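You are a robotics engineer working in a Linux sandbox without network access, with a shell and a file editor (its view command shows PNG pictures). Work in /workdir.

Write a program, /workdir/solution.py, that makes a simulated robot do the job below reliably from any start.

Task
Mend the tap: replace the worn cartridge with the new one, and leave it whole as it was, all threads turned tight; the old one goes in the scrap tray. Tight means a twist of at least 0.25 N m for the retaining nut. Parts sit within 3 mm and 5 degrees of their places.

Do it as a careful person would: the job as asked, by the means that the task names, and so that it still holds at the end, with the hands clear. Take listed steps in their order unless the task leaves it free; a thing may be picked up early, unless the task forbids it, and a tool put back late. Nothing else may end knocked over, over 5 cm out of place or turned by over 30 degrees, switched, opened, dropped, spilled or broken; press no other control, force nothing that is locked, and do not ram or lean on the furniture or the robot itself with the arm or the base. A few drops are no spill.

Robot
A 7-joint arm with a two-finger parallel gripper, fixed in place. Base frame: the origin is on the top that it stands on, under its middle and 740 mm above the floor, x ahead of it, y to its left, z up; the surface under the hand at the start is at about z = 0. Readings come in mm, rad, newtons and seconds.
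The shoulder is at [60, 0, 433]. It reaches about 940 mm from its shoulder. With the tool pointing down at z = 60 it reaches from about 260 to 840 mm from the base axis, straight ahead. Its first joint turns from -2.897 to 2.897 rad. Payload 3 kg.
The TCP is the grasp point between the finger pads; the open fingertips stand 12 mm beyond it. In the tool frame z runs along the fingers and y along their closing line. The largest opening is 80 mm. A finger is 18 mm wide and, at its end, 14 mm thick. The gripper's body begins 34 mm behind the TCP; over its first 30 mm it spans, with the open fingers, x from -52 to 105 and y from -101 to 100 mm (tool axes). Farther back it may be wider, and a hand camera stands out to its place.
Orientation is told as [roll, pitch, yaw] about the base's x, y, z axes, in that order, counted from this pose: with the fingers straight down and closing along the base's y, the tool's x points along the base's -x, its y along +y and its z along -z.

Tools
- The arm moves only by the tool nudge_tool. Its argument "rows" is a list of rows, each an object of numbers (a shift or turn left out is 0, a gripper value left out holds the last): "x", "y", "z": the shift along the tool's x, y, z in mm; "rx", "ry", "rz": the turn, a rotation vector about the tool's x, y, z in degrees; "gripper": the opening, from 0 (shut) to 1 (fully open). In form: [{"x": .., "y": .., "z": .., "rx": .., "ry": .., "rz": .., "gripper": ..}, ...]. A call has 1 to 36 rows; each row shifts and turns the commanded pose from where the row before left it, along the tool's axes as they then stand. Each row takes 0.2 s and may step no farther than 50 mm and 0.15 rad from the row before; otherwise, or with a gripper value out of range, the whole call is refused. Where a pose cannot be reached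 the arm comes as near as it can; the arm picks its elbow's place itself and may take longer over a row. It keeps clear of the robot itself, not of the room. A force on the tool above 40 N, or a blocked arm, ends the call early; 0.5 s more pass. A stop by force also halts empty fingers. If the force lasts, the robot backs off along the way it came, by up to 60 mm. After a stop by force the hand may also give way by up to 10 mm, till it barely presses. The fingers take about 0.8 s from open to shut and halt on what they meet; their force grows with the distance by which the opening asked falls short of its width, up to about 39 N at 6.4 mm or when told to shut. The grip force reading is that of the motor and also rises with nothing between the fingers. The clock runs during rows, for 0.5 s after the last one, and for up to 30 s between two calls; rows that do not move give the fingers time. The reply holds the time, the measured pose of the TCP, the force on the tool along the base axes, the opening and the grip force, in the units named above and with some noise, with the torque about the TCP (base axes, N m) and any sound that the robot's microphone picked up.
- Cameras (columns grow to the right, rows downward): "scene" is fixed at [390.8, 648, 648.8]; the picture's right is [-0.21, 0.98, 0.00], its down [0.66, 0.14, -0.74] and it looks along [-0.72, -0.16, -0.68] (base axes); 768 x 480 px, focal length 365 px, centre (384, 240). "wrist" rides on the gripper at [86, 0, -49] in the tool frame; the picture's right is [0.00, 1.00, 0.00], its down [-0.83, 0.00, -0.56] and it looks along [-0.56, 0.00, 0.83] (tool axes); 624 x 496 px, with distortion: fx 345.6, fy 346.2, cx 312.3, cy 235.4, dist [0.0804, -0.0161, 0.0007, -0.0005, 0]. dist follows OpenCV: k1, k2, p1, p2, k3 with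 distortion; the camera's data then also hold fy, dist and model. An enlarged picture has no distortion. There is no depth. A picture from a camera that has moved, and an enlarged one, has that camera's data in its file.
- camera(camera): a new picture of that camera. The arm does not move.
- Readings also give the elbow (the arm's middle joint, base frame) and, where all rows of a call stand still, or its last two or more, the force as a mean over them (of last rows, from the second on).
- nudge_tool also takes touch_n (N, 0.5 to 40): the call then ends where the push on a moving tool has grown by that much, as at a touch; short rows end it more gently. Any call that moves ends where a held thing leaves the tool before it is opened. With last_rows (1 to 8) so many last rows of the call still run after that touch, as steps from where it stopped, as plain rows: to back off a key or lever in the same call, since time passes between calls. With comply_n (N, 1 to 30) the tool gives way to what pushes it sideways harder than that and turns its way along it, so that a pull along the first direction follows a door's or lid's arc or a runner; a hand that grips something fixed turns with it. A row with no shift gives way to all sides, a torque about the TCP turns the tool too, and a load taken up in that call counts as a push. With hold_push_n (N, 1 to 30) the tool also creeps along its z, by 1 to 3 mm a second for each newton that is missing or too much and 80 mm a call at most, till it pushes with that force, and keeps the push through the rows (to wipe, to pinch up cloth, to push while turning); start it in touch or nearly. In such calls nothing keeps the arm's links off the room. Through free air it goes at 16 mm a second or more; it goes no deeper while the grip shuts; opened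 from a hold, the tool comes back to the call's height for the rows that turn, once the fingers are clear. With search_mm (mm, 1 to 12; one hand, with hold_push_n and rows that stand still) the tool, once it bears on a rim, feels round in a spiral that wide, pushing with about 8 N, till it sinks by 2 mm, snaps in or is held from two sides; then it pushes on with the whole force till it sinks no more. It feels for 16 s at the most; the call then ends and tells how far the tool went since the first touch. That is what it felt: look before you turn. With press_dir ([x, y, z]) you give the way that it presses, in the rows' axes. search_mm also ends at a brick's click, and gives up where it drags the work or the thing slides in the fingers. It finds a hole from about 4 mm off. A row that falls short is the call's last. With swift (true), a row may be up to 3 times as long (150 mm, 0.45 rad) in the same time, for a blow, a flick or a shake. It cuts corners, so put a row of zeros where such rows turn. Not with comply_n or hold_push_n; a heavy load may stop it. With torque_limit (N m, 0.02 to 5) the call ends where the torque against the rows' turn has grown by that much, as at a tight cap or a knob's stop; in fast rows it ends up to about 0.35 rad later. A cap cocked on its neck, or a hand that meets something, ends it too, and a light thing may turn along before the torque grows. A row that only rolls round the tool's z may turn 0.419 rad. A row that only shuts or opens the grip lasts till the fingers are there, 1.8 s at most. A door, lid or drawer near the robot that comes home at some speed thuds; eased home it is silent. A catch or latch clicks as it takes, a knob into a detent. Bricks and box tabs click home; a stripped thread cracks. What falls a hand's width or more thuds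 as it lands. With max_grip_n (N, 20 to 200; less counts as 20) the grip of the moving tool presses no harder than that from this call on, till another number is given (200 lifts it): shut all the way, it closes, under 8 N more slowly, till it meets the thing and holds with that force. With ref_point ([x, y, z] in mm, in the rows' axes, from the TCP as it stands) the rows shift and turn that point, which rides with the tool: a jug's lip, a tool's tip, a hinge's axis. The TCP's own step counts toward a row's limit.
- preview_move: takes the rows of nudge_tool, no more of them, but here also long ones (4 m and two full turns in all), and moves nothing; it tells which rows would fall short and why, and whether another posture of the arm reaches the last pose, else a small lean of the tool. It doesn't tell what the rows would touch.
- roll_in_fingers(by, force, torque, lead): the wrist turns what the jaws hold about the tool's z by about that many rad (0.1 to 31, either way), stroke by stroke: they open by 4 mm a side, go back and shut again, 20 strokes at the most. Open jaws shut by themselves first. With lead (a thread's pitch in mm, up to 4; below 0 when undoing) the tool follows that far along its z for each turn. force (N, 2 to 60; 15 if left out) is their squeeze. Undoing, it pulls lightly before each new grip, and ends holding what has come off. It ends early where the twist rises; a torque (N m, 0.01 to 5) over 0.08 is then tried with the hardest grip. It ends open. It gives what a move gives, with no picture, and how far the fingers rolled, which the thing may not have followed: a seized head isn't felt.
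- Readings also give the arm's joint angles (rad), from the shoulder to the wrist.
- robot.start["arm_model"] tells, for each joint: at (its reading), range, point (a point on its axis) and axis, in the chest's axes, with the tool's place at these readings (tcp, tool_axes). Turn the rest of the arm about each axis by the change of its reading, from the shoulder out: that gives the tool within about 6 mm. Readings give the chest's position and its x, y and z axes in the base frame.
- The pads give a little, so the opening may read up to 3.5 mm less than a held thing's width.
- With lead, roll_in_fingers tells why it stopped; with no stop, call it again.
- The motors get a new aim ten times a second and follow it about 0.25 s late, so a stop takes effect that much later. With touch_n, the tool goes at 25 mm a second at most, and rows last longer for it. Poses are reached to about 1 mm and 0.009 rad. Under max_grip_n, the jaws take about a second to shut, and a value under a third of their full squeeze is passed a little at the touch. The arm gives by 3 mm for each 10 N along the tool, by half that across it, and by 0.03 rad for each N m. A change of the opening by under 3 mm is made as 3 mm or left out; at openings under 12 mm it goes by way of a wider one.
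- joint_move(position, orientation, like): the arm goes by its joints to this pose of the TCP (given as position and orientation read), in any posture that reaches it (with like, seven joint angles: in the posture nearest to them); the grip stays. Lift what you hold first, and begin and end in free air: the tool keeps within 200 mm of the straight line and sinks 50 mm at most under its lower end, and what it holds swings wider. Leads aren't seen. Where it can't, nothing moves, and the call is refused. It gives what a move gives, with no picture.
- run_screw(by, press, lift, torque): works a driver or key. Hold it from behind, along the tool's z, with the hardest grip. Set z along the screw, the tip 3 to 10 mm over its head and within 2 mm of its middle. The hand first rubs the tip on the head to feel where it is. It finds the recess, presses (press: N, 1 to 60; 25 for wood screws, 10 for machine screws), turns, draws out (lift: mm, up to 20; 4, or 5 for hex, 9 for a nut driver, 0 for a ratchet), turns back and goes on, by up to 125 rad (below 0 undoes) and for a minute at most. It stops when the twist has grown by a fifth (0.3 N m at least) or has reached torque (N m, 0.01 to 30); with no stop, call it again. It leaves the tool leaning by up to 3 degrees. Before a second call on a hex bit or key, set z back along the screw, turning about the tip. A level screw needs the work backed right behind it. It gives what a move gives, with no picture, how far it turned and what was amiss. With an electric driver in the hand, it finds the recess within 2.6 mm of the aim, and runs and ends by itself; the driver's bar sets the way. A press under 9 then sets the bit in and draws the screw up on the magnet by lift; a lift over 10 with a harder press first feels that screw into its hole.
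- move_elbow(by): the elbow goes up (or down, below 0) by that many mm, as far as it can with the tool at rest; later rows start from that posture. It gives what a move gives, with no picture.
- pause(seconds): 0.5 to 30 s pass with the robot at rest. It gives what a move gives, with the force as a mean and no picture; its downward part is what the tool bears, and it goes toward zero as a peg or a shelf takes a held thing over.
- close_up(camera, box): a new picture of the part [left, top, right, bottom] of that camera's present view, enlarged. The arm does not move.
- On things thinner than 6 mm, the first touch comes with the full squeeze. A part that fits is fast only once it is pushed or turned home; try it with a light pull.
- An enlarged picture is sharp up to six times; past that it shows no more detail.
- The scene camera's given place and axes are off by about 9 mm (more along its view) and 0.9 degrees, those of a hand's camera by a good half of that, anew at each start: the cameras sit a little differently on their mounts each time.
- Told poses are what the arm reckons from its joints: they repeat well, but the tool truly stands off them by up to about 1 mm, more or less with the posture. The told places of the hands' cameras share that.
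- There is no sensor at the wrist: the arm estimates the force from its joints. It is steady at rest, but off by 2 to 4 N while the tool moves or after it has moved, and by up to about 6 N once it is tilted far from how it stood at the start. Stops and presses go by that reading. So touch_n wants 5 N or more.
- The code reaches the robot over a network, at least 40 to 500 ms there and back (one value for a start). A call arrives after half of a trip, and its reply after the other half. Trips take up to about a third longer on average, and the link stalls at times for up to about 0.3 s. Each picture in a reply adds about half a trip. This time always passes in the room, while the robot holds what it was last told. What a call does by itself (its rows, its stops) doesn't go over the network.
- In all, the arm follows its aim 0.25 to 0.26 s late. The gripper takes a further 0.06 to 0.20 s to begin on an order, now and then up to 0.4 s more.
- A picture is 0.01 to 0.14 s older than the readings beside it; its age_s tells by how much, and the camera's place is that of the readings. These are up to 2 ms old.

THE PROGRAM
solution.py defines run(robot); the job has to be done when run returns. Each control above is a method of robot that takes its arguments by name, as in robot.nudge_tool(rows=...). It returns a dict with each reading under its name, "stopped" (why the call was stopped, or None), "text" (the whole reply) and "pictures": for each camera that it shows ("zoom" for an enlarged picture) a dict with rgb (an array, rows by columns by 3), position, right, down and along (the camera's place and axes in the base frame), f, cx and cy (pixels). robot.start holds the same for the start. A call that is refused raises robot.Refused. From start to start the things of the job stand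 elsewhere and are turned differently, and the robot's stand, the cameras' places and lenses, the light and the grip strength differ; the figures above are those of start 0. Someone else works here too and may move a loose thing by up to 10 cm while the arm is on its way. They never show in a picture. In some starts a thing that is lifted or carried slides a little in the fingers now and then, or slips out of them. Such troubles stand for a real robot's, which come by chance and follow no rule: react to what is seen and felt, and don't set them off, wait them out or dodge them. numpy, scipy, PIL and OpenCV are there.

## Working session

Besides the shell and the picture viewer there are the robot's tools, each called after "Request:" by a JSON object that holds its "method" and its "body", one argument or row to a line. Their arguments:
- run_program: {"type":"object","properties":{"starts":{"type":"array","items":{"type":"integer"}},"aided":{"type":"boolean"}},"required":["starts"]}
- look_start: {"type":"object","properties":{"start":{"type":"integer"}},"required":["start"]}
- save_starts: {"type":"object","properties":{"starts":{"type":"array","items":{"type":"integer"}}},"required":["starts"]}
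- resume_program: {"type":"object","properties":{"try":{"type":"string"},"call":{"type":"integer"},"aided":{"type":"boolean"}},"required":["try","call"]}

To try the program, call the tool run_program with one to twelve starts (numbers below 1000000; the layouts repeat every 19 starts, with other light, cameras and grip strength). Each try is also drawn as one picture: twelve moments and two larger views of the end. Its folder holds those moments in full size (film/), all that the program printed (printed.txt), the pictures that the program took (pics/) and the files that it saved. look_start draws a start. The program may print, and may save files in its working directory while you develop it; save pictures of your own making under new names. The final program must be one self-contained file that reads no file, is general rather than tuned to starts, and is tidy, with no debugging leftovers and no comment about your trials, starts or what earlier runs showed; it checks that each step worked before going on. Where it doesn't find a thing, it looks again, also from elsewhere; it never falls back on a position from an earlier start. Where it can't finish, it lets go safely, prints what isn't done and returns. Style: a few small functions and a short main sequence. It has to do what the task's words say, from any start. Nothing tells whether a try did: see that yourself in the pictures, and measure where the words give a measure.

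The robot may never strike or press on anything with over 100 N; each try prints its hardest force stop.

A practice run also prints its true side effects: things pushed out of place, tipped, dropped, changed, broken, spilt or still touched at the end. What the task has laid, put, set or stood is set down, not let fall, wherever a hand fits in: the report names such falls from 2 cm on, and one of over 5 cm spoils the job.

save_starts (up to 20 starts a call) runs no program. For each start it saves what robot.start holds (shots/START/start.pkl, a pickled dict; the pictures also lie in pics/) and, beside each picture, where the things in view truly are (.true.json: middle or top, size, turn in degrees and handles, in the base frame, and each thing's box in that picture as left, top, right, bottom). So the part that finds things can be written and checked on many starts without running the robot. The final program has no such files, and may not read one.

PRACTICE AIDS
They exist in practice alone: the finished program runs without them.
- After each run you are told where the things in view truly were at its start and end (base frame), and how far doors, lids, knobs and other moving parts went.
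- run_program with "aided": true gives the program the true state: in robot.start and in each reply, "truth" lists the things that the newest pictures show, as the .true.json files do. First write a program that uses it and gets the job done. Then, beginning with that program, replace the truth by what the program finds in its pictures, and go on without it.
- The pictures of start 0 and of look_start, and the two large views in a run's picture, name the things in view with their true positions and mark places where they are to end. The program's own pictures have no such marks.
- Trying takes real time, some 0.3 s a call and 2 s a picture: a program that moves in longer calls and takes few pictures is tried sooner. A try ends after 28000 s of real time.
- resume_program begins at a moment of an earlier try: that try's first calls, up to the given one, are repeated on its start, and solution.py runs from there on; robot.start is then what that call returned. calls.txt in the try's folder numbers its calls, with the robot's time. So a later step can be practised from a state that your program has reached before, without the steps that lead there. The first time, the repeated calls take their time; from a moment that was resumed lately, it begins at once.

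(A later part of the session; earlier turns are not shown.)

```bash
cd /workdir; cat src/a_head.py src/b_vision.py
```

```text
"""Mend the mixer tap: strip it, swap the cartridge and build it up again.

Lengths are in mm and angles in degrees. A pose is (x, y, z, yaw, lean_x, lean_y) in the
base frame. A part's frame lies in the middle of its foot, z up, x toward its rib or handle.
The hand's frame lies in the TCP, z up the fingers, x the way that its camera looks.
"""
from contextlib import suppress
from dataclasses import dataclass, replace
from itertools import islice, product
from operator import itemgetter

import cv2
import numpy as np
from scipy import ndimage
from scipy.optimize import least_squares
from scipy.spatial import KDTree
from scipy.spatial.transform import Rotation


@dataclass(eq=False)
class Part:
    name: str
    outline: tuple      # (radius, height) all round the section of its round body
    rims: tuple         # (radius, height) of the circles that show as edges
    grip: float         # height of the TCP over its foot when it is held upright
    entry: float        # height of its foot where it enters its close fit on the tap
    seat: float         # height of its foot when it is home
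    proud: float = 0    # how far over that it rests until it is screwed or pressed down
    boxes: tuple = ()   # its square pieces: x from, to, half width, z from, to, rise along x
    dots: tuple = ()    # middles of its printed dots

    def __post_init__(self):
        outline = np.array(self.outline, float)
        section = np.vstack([np.linspace(a, b, int(np.hypot(*(b - a)) / 2.2) + 2)[:-1]
                             for a, b in zip(outline, np.roll(outline, -1, 0))] + [outline[0]])
        self.mesh = lathe(section)
        self.normals = np.cross(self.mesh[1:, 1:] - self.mesh[:-1, :-1], self.mesh[1:, :-1] - self.mesh[:-1, 1:])
        self.solid = cv2.erode(cv2.fillPoly(np.zeros((600, 300), np.uint8), [np.int32(outline * 10 + 3)], 1), np.ones((5, 5)))
        lines = list(lathe(np.array(self.rims))) + [dot + lathe(np.array([[2.2, 0]]))[0, ::3] for dot in self.dots]
        for back, front, side, low, high, rise in self.boxes:
            corners = np.array(list(product((back, front), (-side, side), (low, high))))
            lines += [np.linspace(a, b, int((b - a).sum() / 2.2) + 3)[1:-1] @ [[1, 0, rise], [0, 1, 0], [0, 0, 1]]
                      for a, b in product(corners, corners) if (a != b).sum() == 1 and (a <= b).all()]
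        self.lines = np.concatenate([[line[:-1], line[1:]] for line in lines], 1)
        self.body = self.mesh[::2, ::4].reshape(-1, 3)
        self.skin = np.vstack([self.body, self.lines[0, ::2]])
        (self.radius, self.height), self.keyed = outline.max(0), bool(self.boxes)

    def inside(self, points):
        x, y, z = np.moveaxis(points, -1, 0)
        solid = self.solid[np.clip(z * 10 + 3.5, 0, 599).astype(int), np.clip(np.hypot(x, y) * 10 + 3.5, 5, 299).astype(int)] > 0
        for back, front, side, low, high, rise in self.boxes:
            solid |= np.min([x - back, front - x, side - abs(y), z - rise * x - low, high - z + rise * x], 0) > .15
        return solid


def lathe(section):
    """The circles of points that some (radius, height) sweep round the z axis."""
    angles = np.linspace(0, 2 * np.pi, 73)
    return np.stack(np.broadcast_arrays(section[:, :1] * np.cos(angles), section[:, :1] * np.sin(angles), section[:, 1:]), -1)


LEVER = Part("lever", ((0, 0), (21.6, 0), (22.25, .9), (22.25, 17.6), (21.9, 19), (21.2, 19.9), (13, 23.3), (0, 24.5)),
             ((21.6, 0), (22.25, .9)), grip=13, entry=163, seat=151, proud=1.5,
             boxes=((16, 81, 8.4, 16, 19.6, .125), (-5, 5, 5, 0, .1, 0)), dots=((0, -4, 25.1), (0, 4, 25.1)))
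DOME = Part("dome", ((26.2, 0), (28, 0), (28, 33), (25.8, 40.4), (20.5, 44.9), (17.7, 44.9), (17.7, 43), (26.2, 33)),
            ((26.2, 0), (28.1, 0), (27.9, 33), (25.8, 40.4), (20.5, 44.9), (17.7, 44.9)),
            grip=28.5, entry=136, seat=104, proud=1.5)
RING = Part("limiter ring", ((13, 0), (15.75, 0), (16.35, .7), (16.35, 8.4), (15.75, 9.1), (13, 9.1)),
            ((13.05, 0), (16.2, .3), (15.75, 9.1), (13.05, 9)), grip=13.3, entry=145, seat=136)
NUT = Part("retaining nut", ((21.3, 0), (24.3, 0), (24.9, .8), (24.9, 27.4), (24.3, 28.2), (12.9, 28.2), (12.9, 24), (21.3, 24)),
           ((21.3, 0), (24.8, .8), (24.3, 28.2), (12.9, 28.2), (12.9, 24)), grip=25.5, entry=122, seat=108, proud=6)
CARTRIDGE = dict(outline=((0, 0), (17.5, 0), (17.5, 39.5), (17.1, 40), (12.05, 40), (12.05, 53), (11.1, 54), (0, 54)),
                 rims=((17.4, .2), (17.5, 3.6), (17.45, 7.8), (17.1, 40), (12.1, 40), (12.05, 53), (11.1, 54)),
                 boxes=((-4.45, 4.45, 4.45, 54, 73.8, 0), (17.5, 20.2, 2.25, 1.2, 23.9, 0)), grip=40.3, entry=117, seat=92)
WORN, NEW = Part("worn cartridge", **CARTRIDGE), Part("new cartridge", **CARTRIDGE)
PARTS = (LEVER, DOME, RING, NUT, WORN, NEW)


class Trouble(Exception):
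    """A step did not work."""


# ---------------------------------------------------------------- geometry

def wrap(angle):
    return (angle + 180) % 360 - 180


def heading(angle):
    return np.stack([np.cos(np.radians(angle)), np.sin(np.radians(angle))], -1)


def bearing(vector):
    return np.degrees(np.arctan2(vector[..., 1], vector[..., 0]))


def length(vector):
    return np.linalg.norm(vector, axis=-1)


def posed(place, yaw=0, lean=0):
    """The pose at a place that faces the way of yaw, with its top leaning that way by lean."""
    return np.stack(np.broadcast_arrays(*np.transpose(place), yaw, *lean * heading(yaw + 90).T), -1).astype(float)


def raised(pose, by):
    return pose + [0, 0, by, 0, 0, 0]


def frame(pose):
    """The 4 x 4 matrix of a pose, or of each pose in an array."""
    pose = np.asarray(pose, float)
    lean = Rotation.from_rotvec(pose[..., [4, 5, 5]] * [1, 1, 0], degrees=True)
    yaw = Rotation.from_rotvec(pose[..., [3, 3, 3]] * [0, 0, 1], degrees=True)
    matrix = np.zeros(pose.shape[:-1] + (4, 4))
    matrix[..., :3, :3], matrix[..., :3, 3], matrix[..., 3, 3] = (lean * yaw).as_matrix(), pose[..., :3], 1
    return matrix


def tilt(matrix):
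    return np.degrees(np.arccos(np.clip(matrix[..., 2, 2], -1, 1)))


def pose_of(matrix, near_yaw=0):
    """The pose of a 4 x 4 matrix (or of each), with its yaw counted within half a turn of near_yaw."""
    lean = np.cross([0, 0, 1], matrix[..., :3, 2]) / np.sinc(tilt(matrix) / 180)[..., None]
    yaw = near_yaw + wrap(bearing(Rotation.from_rotvec(-lean).apply(matrix[..., :3, 0])) - near_yaw)
    return np.concatenate([matrix[..., :3, 3], yaw[..., None], np.degrees(lean[..., :2])], -1)


def along(by):
    """The frame that lies so far along the z axis."""
    return frame(posed(np.multiply.outer(by, [0, 0, 1])))


def backed(pose, by):
    """A pose that is shifted along its own z axis."""
    return np.concatenate([pose[..., :3] + by * frame(pose)[..., :3, 2], pose[..., 3:]], -1)


def carry(matrix, points):
    """Points of a frame, told in the axes that the frame is told in."""
    shift = matrix[..., None, :3, 3] if np.ndim(points) > 1 else matrix[:3, 3]
    return points @ np.swapaxes(matrix[..., :3, :3], -1, -2) + shift


def lattice(*spans):
    """All combinations of some values, one to a row."""
    return np.array(list(product(*spans)), float)


# ---------------------------------------------------------------- pictures

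class View:
    """A picture of the hand's camera, with the error of its mount (shift, turn) taken out."""

    def __init__(self, picture, mount):
        self.picture, self.rgb, self.f = picture, picture["rgb"].astype(np.float32), picture["f"]
        self.centre, self.known_edges = np.array([picture["cx"], picture["cy"]]), {}
        self.remount(mount)

    def remount(self, mount):
        told = np.array([self.picture[axis] for axis in ("right", "down", "along")], float)
        self.eye = np.array(self.picture["position"]) + mount[:3] @ told
        self.axes = Rotation.from_rotvec(mount[3:], degrees=True).as_matrix() @ told
        return self

    def project(self, points):
        seen = (points - self.eye) @ self.axes.T
        return self.centre + self.f * seen[..., :2] / np.maximum(seen[..., 2:], 1)

    def scale(self, point):
        """Pixels to the mm at a point."""
        return self.f / ((point - self.eye) @ self.axes[2])

    def sample(self, image, points, outside=0):
        pixels = self.project(points).astype(np.float32)
        return cv2.remap(image, pixels, None, cv2.INTER_LINEAR, borderValue=(outside,) * 4)

    def edges(self, blur):
        """The products xx, xy and yy of the picture's slopes, summed over its colours."""
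        blur = 1.2 ** round(np.log(max(blur, 1)) / np.log(1.2))
        if blur not in self.known_edges:
            smooth = cv2.GaussianBlur(np.log(self.rgb + 20), (0, 0), blur)
            x, y = (cv2.Sobel(smooth, -1, *order) * (blur / 8) for order in ((1, 0), (0, 1)))
            self.known_edges[blur] = np.dstack([(a * b).sum(2) for a, b in ((x, x), (x, y), (y, y))])
        return self.known_edges[blur]

    def tints(self):
        """Red over green and green over blue, as logarithms: shade hardly changes them."""
        return -np.diff(np.log(cv2.GaussianBlur(self.rgb, (0, 0), 1) + 4), axis=2)

    def balanced(self):
        """The picture without the camera's colour cast, at a standard brightness; glints stay white."""
        gain = np.float32([122, 120, 106] / np.median(self.rgb + 1, (0, 1)))
        return np.minimum(self.rgb * gain, 255 * gain.min())

    def changes(self, earlier):
        """1 where the picture differs from an earlier one that was taken from the same place."""
        pixels = np.dstack(np.meshgrid(*map(range, self.rgb.shape[1::-1])))
        points = self.eye + np.pad(pixels - self.centre, ((0, 0), (0, 0), (0, 1)), constant_values=self.f) @ self.axes
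        before, now = np.log(earlier.sample(earlier.rgb, points) + 20), np.log(cv2.blur(self.rgb, (2, 2)) + 20)
        return np.float32(np.maximum(now - cv2.dilate(before, None), cv2.erode(before, None) - now).max(2) > .2)


def level_grid(centre, half, step):
    span = np.arange(-half, half + step / 2, step)
    return np.stack(np.broadcast_arrays(centre[0] + span[:, None], centre[1] + span, centre[2]), -1)


def disc(outer, inner=-1):
    """A filter that takes the mean between two radii, given in cells."""
    distance = np.hypot(*np.mgrid[-int(outer):int(outer) + 1, -int(outer):int(outer) + 1])
    inside = (distance <= outer) & (distance > inner)
    return (inside / inside.sum()).astype(np.float32)


def peaks(score, apart, least):
    """Cells of the local maxima above least, the best first."""
    cells = np.argwhere((score == ndimage.maximum_filter(score, apart)) & (score > least))
    return cells[np.argsort(-score[tuple(cells.T)])]


def dot_middle(colour, cell, step):
    """The middle of a dot to a fraction of a cell, from a circle fitted to its edge."""
    rays, radii = heading(np.arange(0, 360, 10)), np.arange(1.2, 3.3, .05)
    for _ in range(3):
        spokes = ndimage.map_coordinates(colour, (cell + rays[:, None] * radii[:, None] / step).T, order=1)
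        fall = np.clip(-np.diff(spokes, axis=0), 0, None) ** 3 + 1e-9
        edge = (radii[1:] + radii[:-1]) / 2 @ fall / fall.sum(0)
        circle = least_squares(lambda c: rays @ c[:2] + c[2] - edge, [0, 0, 2.2], loss="soft_l1", f_scale=.05)
        cell = cell + circle.x[:2] / step
    return cell


def find_dots(view, centre, half):
    """The lever's red and blue dot on the level of centre, or None."""
    step = .2 if half < 40 else .4
    grid = level_grid(centre, half, step)
    red, green, blue = cv2.split(cv2.GaussianBlur(view.sample(view.balanced(), grid), (0, 0), 1))
    colours, found = (red - (green + blue) / 2, blue - (red + green) / 2), []
    for colour in colours:
        around = cv2.dilate(colour, np.uint8(disc(3.9 / step, 3.4 / step) > 0))
        score = cv2.filter2D(colour, -1, disc(1.8 / step)) - around
        found.append([(score[tuple(cell)], cell) for cell in peaks(score, int(3 / step), 10)[:20]])
    pairs = [(min(a, b), p, q) for (a, p), (b, q) in product(*found) if abs(np.hypot(*(p - q)) * step - 8) < 1.5]
    if not pairs:
        return None
    cells = max(pairs, key=lambda pair: pair[0])[1:]
    return np.array([grid[0, 0] + np.r_[dot_middle(colour, cell, step) * step, 0]
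                     for colour, cell in zip(colours, cells)])


# ---------------------------------------------------------------- fitting a part's edges to a picture

def unhidden(part, eye, points):
    """Which of some points the part does not hide from the eye, all in the part's frame."""
    rays = (eye - points) / length(eye - points)[:, None]
    return ~part.inside(points + np.r_[1:10, 10:70:2][:, None, None] * rays).any(0)


def strokes(part, eye):
    """Short lines (from, to) along the edges and contours of a part that the eye can see, in the part's frame."""
    mesh = part.mesh[:-1, :-1]
    facing = (part.normals * (eye - mesh)).sum(-1) > 0
    lines = [part.lines]
    for axis, ends in enumerate((part.mesh[:-1, 1:], part.mesh[1:, :-1])):
        contour = (facing != np.roll(facing, 1, axis)) & (np.hypot(mesh[..., 0], mesh[..., 1]) > 5)
        lines.append([mesh[contour], ends[contour]])
    lines = np.concatenate(lines, 1)
    return lines[:, unhidden(part, eye, lines.mean(0))]


def slopes(edges, pixels, ends):
    """The squared slope of a picture at some pixels, across and along the strokes with these ends."""
    xx, xy, yy = cv2.split(cv2.remap(edges, np.float32(pixels), None, cv2.INTER_LINEAR))
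    x, y = heading(bearing(ends[1] - ends[0])).T
    lengthwise = np.maximum(xx * x * x + 2 * xy * x * y + yy * y * y, 0)
    return np.maximum(xx + yy - lengthwise, 0) + 1e-4, lengthwise + 1e-4


def agreement(view, part, frames, blur, every=1):
    """How well each of a part's strokes lies on an edge, for each of some frames that are turned alike."""
    middle = frames[len(frames) // 2]
    lines = strokes(part, carry(np.linalg.inv(middle), view.eye))[:, ::every]
    edges = view.edges(blur * view.scale(middle[:3, 3]))
    across, lengthwise = slopes(edges, view.project(carry(frames, lines.mean(0))), view.project(carry(middle, lines)))
    return np.log(across / lengthwise)


def fit(views, part, guess, pivot, spread):
    """How well a part fits at best, and its frame then. A guess is moved by about spread in the pivot's axes."""
    def placed(offsets):
        return pivot @ frame(offsets * np.array(spread)) @ np.linalg.inv(pivot) @ guess

    def score(offsets, blur):
        return np.mean([agreement(view, part, placed(offsets), blur).mean(1) for view in views], 0)

    offset, cloud, chance = np.zeros(6), np.eye(6) / 4, np.random.default_rng(0)
    for blur, count in zip(np.repeat([.9, .5, .3], 3), [2000] + [300] * 8):
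        offsets = np.insert(chance.multivariate_normal(offset, cloud, count), count // 2, offset, 0)
        best = offsets[np.argsort(.05 * (offsets ** 2).sum(1) - score(offsets, blur))[:25]]
        offset, cloud = best.mean(0), 2 * np.cov(best.T)
    for reach in (.6, .45, .3, .3):
        gauges = [nearest_edges(view, part, placed(offset), reach) for view in views]
        offset = least_squares(lambda o: np.concatenate([o] + [gauge(placed(o)) / .15 for gauge in gauges]),
                               offset, loss="soft_l1").x
    return score(offset[None], .2)[0], placed(offset)


def nearest_edges(view, part, matrix, reach):
    """Find the edge beside each stroke; gives a function that tells for a frame how far (mm) they lie off them."""
    lines, scale = strokes(part, carry(np.linalg.inv(matrix), view.eye)), view.scale(matrix[:3, 3])
    ends, steps = view.project(carry(matrix, lines)), np.linspace(-1, 1, 21)[:, None] * max(2.5, reach * scale)
    normal = heading(bearing(ends[1] - ends[0]) + 90)
    across, lengthwise = slopes(view.edges(1.2), ends.mean(0) + steps[..., None] * normal, ends)
    peak = (across / across.max(0)) ** 6
    found = ends.mean(0) + normal * ((steps * peak).sum(0) / peak.sum(0))[:, None]
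    weight = np.clip(np.log(across.max(0) / lengthwise.max(0)) / 3, 0, 1) * (across.argmax(0) % 20 > 0) / scale
    return lambda moved: ((view.project(carry(moved, lines.mean(0))) - found) * normal).sum(1) * weight


def scan(views, part, matrix, shifts, blur=1.5):
    """The best of some shifts of a frame: its rough score, and the shifted frame."""
    frames = np.tile(matrix, (len(shifts), 1, 1))
    frames[:, :3, 3] += shifts
    scores = sum(each.mean(1) * each.shape[1] ** .2 for each in
                 (agreement(view, part, frames, blur, 1 + int(1.5 * blur)) for view in views))
    return scores.max(), frames[scores.argmax()]


def best_roll(views, part, matrix, blur, yaws=range(0, 360, 5)):
    """The best turn of a keyed part about its own axis: its rough score, and the turned frame."""
    shifts = lattice((-blur, 0, blur), (-blur, 0, blur), [0])
    return max((scan(views, part, matrix @ frame(posed([0, 0, 0], yaw)), shifts, blur) for yaw in yaws), key=itemgetter(0))


def recognise(views, part, place, shifts):
    """Try a part in every attitude, resting at some shifts from a place; gives its best fit."""
    def refined(matrix):
        return fit(views, part, matrix, matrix @ along(part.height / 2), [3, 3, 3, 6 * part.keyed, 9, 9])

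    body, rough, guesses = replace(part, boxes=(), dots=()), [], []
    for matrix in frame(posed([0, 0, 0], 137.5 * np.arange(251), np.degrees(np.arccos(np.linspace(1, -1, 251))))):
        matrix[:3, 3] = place - np.r_[matrix[:2, 2] * part.height / 2, (part.body @ matrix[2, :3]).min()]
        rough.append(scan(views, body, matrix, shifts))
    for _, matrix in sorted(rough, key=itemgetter(0), reverse=True):
        if len(guesses) < 12 and all((abs(matrix - other)[:3, 2:] > [.3, 8]).any() for other in guesses):
            guesses.append(matrix)
    if not part.keyed:
        return max(map(refined, guesses[:6]), key=itemgetter(0))
    rough = sorted((best_roll(views, part, matrix, 1.5) for matrix in guesses), key=itemgetter(0))
    _, matrix = max((refined(matrix) for _, matrix in rough[-6:]), key=itemgetter(0))
    return refined(best_roll(views, part, matrix, .4)[1])


def best_quarter(views, matrix, table_tint):
    """The new cartridge's frame, turned to where its rib shows blue: its stem looks alike from four sides."""
    body, rib = replace(NEW, boxes=()), lattice([19], [0], np.arange(2, 23, .5))

    def evidence(view, turned):
        blue = (view.sample(view.tints(), carry(turned, rib)[None])[0] - table_tint).sum(1) < -.25
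        return (blue - .85) @ unhidden(body, carry(np.linalg.inv(turned), view.eye), rib)

    quarters = matrix @ frame(posed([0, 0, 0], 90 * np.arange(4)))
    return max(quarters, key=lambda turned: sum(evidence(view, turned) for view in views))
```

```bash
cd /workdir; cat src/c_hand.py src/d_bench.py
```

```text
# ---------------------------------------------------------------- the arm

SHOULDER = np.array([60, 0, 433])
HIGH = 235                      # TCP height at which the empty hand travels
FOLDED = 218                    # the wrist comes no nearer to the shoulder
WRIST_RANGE = (-100, 190)       # the hand's yaw, counted from the arm's direction
TOOL_AXES = np.array([-1, 1, -1])
ROW_KEYS = ("x", "y", "z", "rx", "ry", "rz")
CAMERA_PLACE = np.array([-86, 0, 49])
CAMERA_AXES = np.array([[0, 1, 0], [.8261, 0, .5636], [.5636, 0, -.8261]])
HAND_BOXES = ((-24, 24, 0, 101, 34), (0, 44, 0, 45, 34), (-32, 58, 0, 45, 52), (-105, 0, 0, 14, 46),
              (-45, 58, 0, 101, 100), (-100, 100, 0, 100, 175))    # x from, to, half width from, to, z from


def reach_of(place):
    return length(place[..., :2] - SHOULDER[:2])


def direction_of(place):
    return bearing(place[..., :2] - SHOULDER[:2])


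def round_shoulder(radius, direction, z):
    return np.r_[SHOULDER[:2] + radius * heading(direction), z]


def wrist_turn(pose):
    """How far a pose of the hand turns the wrist from the middle of its range."""
    return wrap(pose[..., 3] - direction_of(pose) - np.mean(WRIST_RANGE))


def facing(place, yaw):
    """The yaw nearest to this one that the wrist allows at a place."""
    turn = wrist_turn(posed(place[:3], yaw))
    return yaw - turn + np.clip(turn, -135, 135)


def within_range(pose):
    """The same pose, with its yaw counted from the middle of the wrist's range."""
    return np.r_[pose[:3], direction_of(pose) + np.mean(WRIST_RANGE) + wrist_turn(pose), pose[4:]]


def posture(pose):
    """With the elbow up: the wrist's place from the shoulder, its roll and its bend at a pose of the hand."""
    axes = (frame(pose) @ frame(posed([0, 0, 0], direction_of(pose) - pose[..., 3])))[..., :3, :3]
    roll = np.zeros(pose.shape[:-1])
    for _ in range(5):
        wrist = pose[..., :3] - SHOULDER + 210 * axes[..., 2] - 88 * np.einsum("...ij,...j", axes[..., :2], heading(roll))
        stretch = length(wrist)
        fold = np.arccos(np.minimum((stretch ** 2 + 393 ** 2 - 327 ** 2) / (2 * 393 * stretch), 1))
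        rise = np.arcsin(wrist[..., 2] / stretch) - fold - .21
        forearm = np.append(heading(bearing(wrist)) * np.cos(rise)[..., None], np.sin(rise)[..., None], -1)
        ahead, aside, up = np.einsum("...i,...ij->j...", forearm, axes)
        roll = np.degrees(np.arctan2(aside, np.maximum(ahead, .15)))
    return wrist, roll, np.sign(ahead) * np.degrees(np.arccos(np.clip(-up, -1, 1)))


def strain(pose):
    """How near a pose of the hand comes to the limits of the arm: past 1 the arm swings its elbow out, or falls short."""
    wrist, roll, bend = posture(pose)
    return np.max([(length(wrist) - 540) / 162, 1 + (FOLDED - length(wrist)) / 100, (10 - bend) / 41, (bend - 120) / 50,
                   abs(wrap(bearing(wrist) - direction_of(pose))) / 60, abs(roll) / 80,
                   abs(wrist_turn(pose) - roll) / (np.ptp(WRIST_RANGE) / 2)], 0)


def kept_off(poses):
    """Some poses, moved out from the shoulder where the arm does not fold so far."""
    wrist, outward = posture(poses)[0], heading(direction_of(poses))
    ahead = (wrist[..., :2] * outward).sum(-1)
    lack = np.sqrt(np.maximum((FOLDED + 1) ** 2 - length(wrist) ** 2 + ahead ** 2, 0)) - ahead
    return np.concatenate([poses[..., :2] + outward * np.maximum(lack, 0)[..., None], poses[..., 2:]], -1)


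def hand_boxes(part=None):
    """Boxes, open upward, that hold the hand when its fingers stand open round a part, or are shut."""
    inner = part.radius + 3 if part else -4
    return np.array(((-10, 10, inner, inner + 19, -12), (-11, 11, inner, inner + 28, 12)) + HAND_BOXES)


def room(points, frames, boxes):
    """How far some points stay outside the hand's boxes, for each of its frames."""
    rooms = []
    for some in np.array_split(np.linalg.inv(frames), len(frames) // 100 + 1):
        x, y, z = np.float32(carry(some, points).T)
        rooms.append(np.min([np.max([back - x, x - front, inner - abs(y), abs(y) - outer, bottom - z], 0).min(0, initial=99)
                             for back, front, inner, outer, bottom in np.float32(boxes)], 0))
    return np.concatenate(rooms)


def lowest(frames, boxes):
    """The height that the ground may have under the fingertips, and under the hand's body with a margin."""
    corners = [lattice((back, front), (-outer, outer), [bottom - 5 * (bottom > 0)]) for back, front, _, outer, bottom in boxes]
    return carry(frames, np.vstack(corners))[..., 2].min(-1)


def ease(points, poses, boxes):
    """How well the hand gets to each of some poses, from above and then along its fingers; below 0 it does not."""
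    above = np.vstack([raised(backed(poses, 60), by) for by in (50, 140)])
    above[:, 2] = np.minimum(above[:, 2], HIGH + 40)
    ways = np.vstack([poses, backed(poses, 60), kept_off(above)])
    near = points[length(points[:, :2] - poses[:, :2].mean(0)) < 300]
    spare = np.minimum(room(near, frame(ways), boxes) - 3, 80 * (1 - strain(ways)))
    return spare.reshape(4, -1).min(0, initial=20)


def rows_along(path):
    """The rows that take the tool from each pose of a path to the next."""
    steps = np.linalg.inv(frame(path[:-1])) @ frame(path[1:])
    turns = Rotation.from_matrix(steps[:, :3, :3]).as_rotvec(degrees=True)
    return [dict(zip(ROW_KEYS, row)) for row in np.c_[steps[:, :3, 3] * TOOL_AXES, turns * TOOL_AXES].tolist()]


class Hand:
    """The arm, its gripper and its camera.

    pose and frame tell where the hand is, and aim where it has been sent to. load is the width
    of the part that it holds, held the part's frame in the hand, and high the height at which
    it travels. The pictures tell its place more truly than the readings do, so the readings are
    corrected by the offsets that the last pictures showed.
    """

    def __init__(self, robot):
        self.robot, self.mount, self.offsets = robot, np.zeros(6), [np.zeros(3)]
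        self.load, self.held, self.high, self.heard = None, None, HIGH, ""
        self.read(robot.start)
        self.first, self.aim = self.take(robot.start["pictures"]["wrist"]), self.pose

    def read(self, reply):
        self.joints, self.gap, self.twist = reply["joint angles"], reply["finger_gap"], reply["torque"][2]
        self.told = np.array(reply["position"])
        self.heard += str(reply.get("heard", ""))
        self.stand(Rotation.from_euler("xyz", reply["orientation"]).as_matrix(),
                   self.told + np.mean(self.offsets[-3:], 0))

    def stand(self, axes, place):
        self.frame = np.vstack([np.c_[axes, place], [0, 0, 0, 1]])
        self.pose = pose_of(self.frame, np.degrees(self.joints[0] + self.joints[2] - self.joints[6]))

    def take(self, picture):
        """Learn the hand's place from a picture; gives its view and the hand's frame."""
        axes = np.array([picture[axis] for axis in ("right", "down", "along")]).T @ CAMERA_AXES
        self.stand(axes, picture["position"] - axes @ CAMERA_PLACE)
        self.offsets.append(self.pose[:3] - self.told)
        return View(picture, self.mount), self.frame

    def look(self, point=None, half=0):
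        """The camera's whole view, or an enlarged one of half mm to each side of a point."""
        view, then = self.first
        size = np.array(view.rgb.shape[1::-1])
        middle = reach = size / 2
        if point is not None:
            point = carry(then @ np.linalg.inv(self.frame), point)
            reach = np.clip(size * half * view.scale(point) / size[1], size / 20, size / 2)
            middle = np.clip(view.remount(self.mount).project(point), reach, size - reach)
        box = np.r_[middle - reach, middle + reach].round().astype(int).tolist()
        return self.take(self.robot.close_up(camera="wrist", box=box)["pictures"]["zoom"])[0]

    def command(self, control, goal, **arguments):
        """Call a control that is to end at goal; tells why it was stopped, if it was."""
        try:
            reply = control(**arguments)
        except self.robot.Refused as refusal:
            raise Trouble(f"a move was refused: {refusal}")
        self.read(reply)
        astray = reply["stopped"] or length(self.pose - goal) > 5
        self.aim = self.pose.copy() if astray else goal + (self.pose - goal) / 3
        if self.load and (self.gap < self.load - 4 or "left the tool" in str(reply["stopped"])):
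            raise Trouble("a part slipped out of the fingers")
        return reply["stopped"]

    def follow(self, path, **options):
        path = np.vstack([path[0], kept_off(path[1:])])
        for first in range(0, len(path) - 1, 36):
            piece = path[first:first + 37]
            stopped = self.command(self.robot.nudge_tool, piece[-1], rows=rows_along(piece), **options)
            if stopped:
                return stopped
        return None

    def steps_to(self, goal, step, turn=7.5):
        way = goal - self.aim
        return int(max(length(way[:3]) / step, length(way[3:]) / turn)) + 2

    def line(self, goal, step=30, **options):
        return self.follow(np.linspace(self.aim, goal, self.steps_to(goal, step)), **options)

    def rise(self, by, step=30, **options):
        return self.line(raised(self.aim, by), step, **options)

    def clear(self):
        """Go straight up to where the hand is clear of the work."""
        if self.aim[2] < self.high - 3 and self.rise(self.high - self.aim[2], 25):
            raise Trouble("the hand was stopped on its way up")

    def reach(self, goal):
        """Go to a pose in free air."""
        for _ in range(3):
            if self.line(goal):
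                break
            if length(self.pose - kept_off(goal)) < 2.5:
                return
        raise Trouble("the arm did not get to a place")

    def arc(self, goal):
        """A path round the shoulder."""
        ends = [np.r_[reach_of(pose), direction_of(pose), pose[2:]] for pose in (self.aim, goal)]
        return np.array([np.r_[round_shoulder(*pose[:3]), pose[3:]] for pose in np.linspace(*ends, self.steps_to(goal, 33))])

    def swing(self, goal):
        if self.follow(self.arc(goal)):
            raise Trouble("the arm was stopped on its way")
        if length(self.pose - kept_off(goal)) > 3:
            self.reach(goal)

    def can_reach(self, goal):
        """Whether the arm can swing over a goal and come down to it."""
        goal = within_range(goal)
        before = backed(goal, 60)
        arc = kept_off(self.arc(np.r_[before[:2], max(HIGH, before[2]), before[3:]]))
        with suppress(self.robot.Refused):
            return "would fall short" not in self.robot.preview_move(rows=rows_along([*arc[:-1:3], arc[-1], before, goal]))
        return False

    def travel(self, goal):
        """Rise, swing round the shoulder over everything, and end over the goal."""
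        self.clear()
        if max(abs(self.joints[2]), abs(self.joints[4])) > 1.3 and tilt(self.frame) < 10:
            self.unwind()
        elif abs(self.joints[2]) > .5:
            self.command(self.robot.move_elbow, self.aim, by=150)
        self.swing(within_range(raised(goal, max(self.high - goal[2], 0))))

    def unwind(self):
        """Turn a twisted arm back, at a place where the upper arm stands upright."""
        direction = direction_of(self.pose)
        goal = posed(round_shoulder(480, direction, 300), direction + 45)
        self.swing(goal)
        like = [np.radians(direction), 0, 0, self.joints[3], 0, self.joints[5], np.radians(-45)]
        self.command(self.robot.joint_move, goal, position=goal[:3].tolist(), like=np.array(like).tolist(),
                     orientation=[0, 0, float(np.radians(wrap(goal[3])))])

    def roll(self, angle, step=22, **options):
        """Turn about the upright fingers; a positive angle is counter-clockwise seen from above."""
        count = min(int(abs(angle) / step) + 1, 36)
        goal, rows = self.aim + [0, 0, 0, angle, 0, 0], [{"rz": float(-angle / count)}] * count
        return self.command(self.robot.nudge_tool, goal, rows=rows, **options)

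    def fingers(self, gap):
        self.command(self.robot.nudge_tool, self.aim, rows=[{"gripper": float(min(gap / 80, 1))}, {"x": 0}])

    def shut(self, part):
        self.fingers(0)
        if abs(self.gap + 1 - 2 * part.radius) > 3:
            raise Trouble(f"the fingers missed the {part.name}")
        self.load = self.gap

    def release(self):
        self.load, self.high = None, HIGH
        self.fingers(self.gap + 16)


# ---------------------------------------------------------------- finding the things on the table

CELL = 5
FLOOR_PLAN = level_grid([100, 0, 0], 900, CELL)
WITHIN_REACH = abs(reach_of(FLOOR_PLAN) - 550) < 330
DOT_HEIGHT = LEVER.seat + LEVER.dots[0][2]
TRAY_FLOOR, BLOCK_TOP, TRAY_SIZE = 4, 30, (113, 153)
MOUNT_VIEWS = ((45, 0, 0, 290), (45, 70, 0, 250), (-45, 0, 60, 300), (-45, 0, 0, 230), (0, 0, 0, 205),
               (90, 50, 0, 225), (135, 0, -60, 300), (135, 0, 0, 230), (170, 0, 0, 205))  # turn, ahead, left, z
TAP_POINTS = np.vstack([
    lattice(np.linspace(-55, 55, 15), np.linspace(-68, 68, 19), [BLOCK_TOP]), lattice((-12, 0, 12), (-90, -79, 79, 90), [7]),
    lathe(np.array([(26, z) for z in range(40, 105, 8)] + [(21, 117)]))[:, ::4].reshape(-1, 3),
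    lattice(range(28, 117, 8), (-12, 0, 12), (39, 51, 63)) @ [[1, 0, .25], [0, 1, 0], [0, 0, 1]]])
TRAY_POINTS = np.vstack([lattice(np.linspace(-75, 75, 21), (-55, -51, 51, 55), [28]),
                         lattice((-75, -71, 71, 75), np.linspace(-55, 55, 15), [28])])


def seen_from_above(view, image, z):
    """An image of a view laid on the floor plan at a height; NaN where the view does not reach."""
    return view.sample(image, FLOOR_PLAN + [0, 0, z], outside=np.nan)


def look_round(hand, direction):
    """Views to all four sides from high over the table."""
    for turn in (-90, 0, 90, 180):
        hand.travel(posed(round_shoulder(430, direction, 375), direction + turn))
        yield hand.look()


def is_blue(red, yellow):
    """Whether tints, counted from the table's, are those of the new cartridge."""
    return (red < -.3) & (yellow < -.4)


def wood_blocks(view):
    """Places that are browner than the table around them, as the tap's block is."""
    red, yellow = cv2.split(seen_from_above(view, view.tints() - np.median(view.tints(), (0, 1)), BLOCK_TOP))
    seen = np.float32(np.isfinite(red) & (red < .5))
    brown = np.nan_to_num(np.clip(np.minimum(red, yellow), 0, .3)) * seen

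    def mean(*radii):
        weights = disc(*np.divide(radii, CELL))
        share = cv2.filter2D(seen, -1, weights)
        return np.where(share > .3, cv2.filter2D(brown, -1, weights) / np.maximum(share, .3), np.nan)

    score = np.nan_to_num(mean(60) - mean(130, 90)) * WITHIN_REACH
    return [FLOOR_PLAN[tuple(cell)] for cell in peaks(score, 25, .05)[:3]]


def search_tap(hand):
    """Look round until a wooden block with the lever's dots over it shows; gives their middle."""
    for direction in direction_of(hand.pose) * np.array([1, .6, .2]) + [0, 15, -15]:
        for view in look_round(hand, np.clip(direction, -120, 110)):
            for place in wood_blocks(view):
                top = place + [0, 0, DOT_HEIGHT]
                dots = find_dots(hand.look(top, 105), top, 100)
                if dots is not None and find_dots(hand.look(dots[0], 40), dots[0], 15) is not None:
                    return dots.mean(0)
    raise Trouble("the tap was not found")


def calibrate(hand, top):
    """Look at the dots from all round to fit the camera's mount; gives the tap's axis and its spout's way."""
    sightings, direction = [], direction_of(top)
    for number, (turn, ahead, left, z) in enumerate(MOUNT_VIEWS):
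        pose = posed(carry(frame(posed([*top[:2], 0], direction + turn)), [ahead, left, z]), direction + turn)
        hand.swing(pose)
        view = hand.look(top, 40)
        dots = find_dots(view, top, 28)
        if dots is not None:
            sightings.append((view, view.project(dots)))
            top, spout = dots.mean(0), bearing(dots[1] - dots[0]) - 90
        if len(sightings) < .6 * number:
            raise Trouble("the lever could not be measured")

    def misses(guess):
        dots = carry(frame(posed([*guess[6:8], LEVER.seat], guess[8])), np.array(LEVER.dots))
        return np.ravel([(view.remount(guess[:6]).project(dots) - seen) / view.scale(top) for view, seen in sightings])

    best = least_squares(misses, np.r_[np.zeros(6), top[:2], spout], loss="soft_l1", f_scale=.3)
    if np.median(abs(best.fun)) > .5:
        raise Trouble("the views of the lever do not agree")
    hand.mount = best.x[:6]
    return posed([*best.x[6:8], 0], best.x[8])


def distance_from(place):
    return length(FLOOR_PLAN[..., :2] - place[:2])


def read_off(plan, places):
    """What a map on the floor plan holds at some places."""
    cells = np.clip((places - FLOOR_PLAN[0, 0])[..., :2] / CELL, 0, len(plan) - 1).astype(int)
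    return plan[cells[..., 0], cells[..., 1]]


class Bench:
    """What is known of the table: the poses of the tap and the tray, and where it is bare.

    places has the frame of each part where it was last known, lost the parts that have to be
    looked for, and tried the poses that the hand has gone to in the present step.
    """

    def __init__(self, hand):
        self.hand, self.tap = hand, calibrate(hand, search_tap(hand))
        self.surveys, self.bare = {}, np.zeros(FLOOR_PLAN.shape[:2], bool)
        self.places, self.lost, self.tried = {part: self.home(part) for part in PARTS}, {NEW}, []
        for direction in direction_of(self.tap) + np.array([0, 20, -20]):
            views = self.survey(direction)
            trays, cartridges = self.trays(views), self.cartridges(views)
            if trays and cartridges:
                self.tray, self.places[NEW] = trays[0], frame(posed([*cartridges[0], 0]))
                return
        raise Trouble("the scrap tray or the new cartridge was not found")

    def home(self, part):
        return frame(raised(self.tap, part.seat))

    def survey(self, direction):
        """Look round once more and note where the table is bare; gives all views so far.

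        What is large and not bare lies past the table's edge if it is ahead of the tap, and elsewhere may be tall.
        """
        self.surveys[direction] = list(look_round(self.hand, direction))
        views, around = sum(self.surveys.values(), []), abs(distance_from(self.tap) - 150) < 40
        self.tint = np.nanmedian([seen_from_above(view, view.tints(), 0)[around] for view in views], axis=(0, 1))
        for view in views:
            bare = np.float32(length(view.tints() - self.tint) < .08)
            self.bare |= ndimage.binary_opening(seen_from_above(view, bare, 0) > .9, iterations=2)
        large = ndimage.binary_opening(~self.bare, disc(85 / CELL) > 0, border_value=1)
        large = ndimage.binary_dilation(large, iterations=25 // CELL, mask=~self.bare)
        ahead = (FLOOR_PLAN[..., :2] - self.tap[:2]) @ heading(self.tap[3]) > 120
        self.edge, self.tall = ndimage.distance_transform_edt(~(large & ahead)) * CELL, large & ~ahead
        return views

    def patches(self, views, coloured, z, size):
        """Where views show a colour with bare table about it, the strongest first; and the maps of that colour."""
        maps = [np.nan_to_num(seen_from_above(view, np.float32(coloured(*cv2.split(view.tints() - self.tint))), z))
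                for view in views]
        near_table = ndimage.distance_transform_edt(~self.bare) * CELL < 40 + size
        score = np.max([ndimage.gaussian_filter(shown, size / CELL) for shown in maps], 0) * near_table * WITHIN_REACH
        return [FLOOR_PLAN[tuple(cell)][:2] for cell in peaks(score, 15, .3)], maps

    def cartridges(self, views):
        return self.patches(views, is_blue, 22, 12)[0]

    def trays(self, views):
        """Poses of the red patches that show whole, well under the camera and in the tray's size."""
        places, maps = self.patches(views, lambda red, yellow: red > .5, 22, 35)
        found = []
        for place, (view, red) in product(places, zip(views, maps)):
            shown = ndimage.binary_opening(red > .5, iterations=2) & (distance_from(place) < 120)
            middle, sides, yaw = cv2.minAreaRect(np.float32(FLOOR_PLAN[shown][:, :2]))
            misfit = length(np.sort(sides) - TRAY_SIZE)
            if misfit < 22 and shown.sum() * CELL ** 2 > .75 * np.prod(TRAY_SIZE) and length(middle - view.eye[:2]) < view.eye[2]:
                found.append((misfit, posed([*middle, 0], yaw + 90 * (sides[1] > sides[0]))))
        return [pose for _, pose in sorted(found, key=itemgetter(0))]

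    def glance(self):
        """Take a picture and note where it shows the tray and the new cartridge; tells if it shows the tray."""
        view = self.hand.look()
        trays = [tray for tray in self.trays([view]) if length(tray[:2] - self.tray[:2]) < 200]
        if trays:
            self.tray = trays[0]
        if NEW in self.lost:
            last = self.places[NEW][:2, 3]
            found = [place for place in self.cartridges([view]) if length(place - view.eye[:2]) < 300]
            if found and min(length(found - last)) > 30:
                self.places[NEW] = frame(posed([*min(found, key=lambda place: length(place - last)), 0]))
        return bool(trays)

    def changed_places(self, part):
        """Places on the table that look other than they first did, but for those of the other loose parts."""
        maps = [seen_from_above(view, view.changes(earlier), 20) for direction, views in self.surveys.items()
                for earlier, view in zip(views, look_round(self.hand, direction))]
        change = ndimage.gaussian_filter(np.nansum(maps, 0) / (np.isfinite(maps).sum(0) + .3), 8 / CELL) * WITHIN_REACH
        change *= ndimage.distance_transform_edt(~self.bare) * CELL < 85
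        for other, matrix in self.places.items():
            change *= (other is part) | (distance_from(matrix[:3, 3]) > 45)
        merit = np.where(change > .35, change - distance_from(self.places[part][:3, 3]) / 800, -np.inf)
        while np.isfinite(merit.max()):
            place = FLOOR_PLAN.reshape(-1, 3)[merit.argmax()]
            merit[distance_from(place) < 45] = -np.inf
            yield place

    def obstacles(self, but):
        """Points on all that stands on the table, but for one part."""
        heights = ndimage.distance_transform_edt(self.tall) * CELL * 2.5
        heights[(abs(FLOOR_PLAN[..., :2] - [-27, 47]) < 180).all(-1)] = 110     # the robot's stand
        slopes = (FLOOR_PLAN + heights[..., None] * [0, 0, 1])[::2, ::2].reshape(-1, 3)
        fixed = [slopes[abs(slopes[:, 2] - 135) < 135], carry(frame(self.tap), TAP_POINTS), carry(frame(self.tray), TRAY_POINTS)]
        return np.vstack(fixed + [carry(matrix, part.skin[::3]) for part, matrix in self.places.items() if part is not but])

    def doubt(self, poses):
        """How often the hand has been near each of some poses in vain."""
        return sum((length(poses[:, :3] - tried[:3]) < 20) & (abs(wrap(poses - tried))[:, 3:] < [25, 12, 12]).all(1)
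                   for tried in self.tried)

    def free_spots(self, part):
        """Places on the bare table, near the tap and away from the edge, the best to carry a part to first."""
        border, far = ndimage.distance_transform_edt(self.bare) * CELL, distance_from(self.tap)
        usable = (border > part.radius + 12) & (self.edge > 85) & (far < 450) & (distance_from(self.tray) > 90)
        usable &= (FLOOR_PLAN[..., :2] % 15 == FLOOR_PLAN[0, 0, :2] % 15).all(-1)
        merit = .25 * np.minimum(border, 70) - .1 * far + .2 * np.minimum(distance_from(self.places[NEW][:3, 3]), 130)
        merit += .12 * np.minimum(reach_of(FLOOR_PLAN), 440) + .5 * np.minimum(self.edge, 190 if part is LEVER else 110)
        way = np.linspace(self.tap[:3], FLOOR_PLAN[usable], 12)
        return FLOOR_PLAN[usable][np.argsort(-merit[usable] - 15 * read_off(self.bare, way).mean(0))]
```

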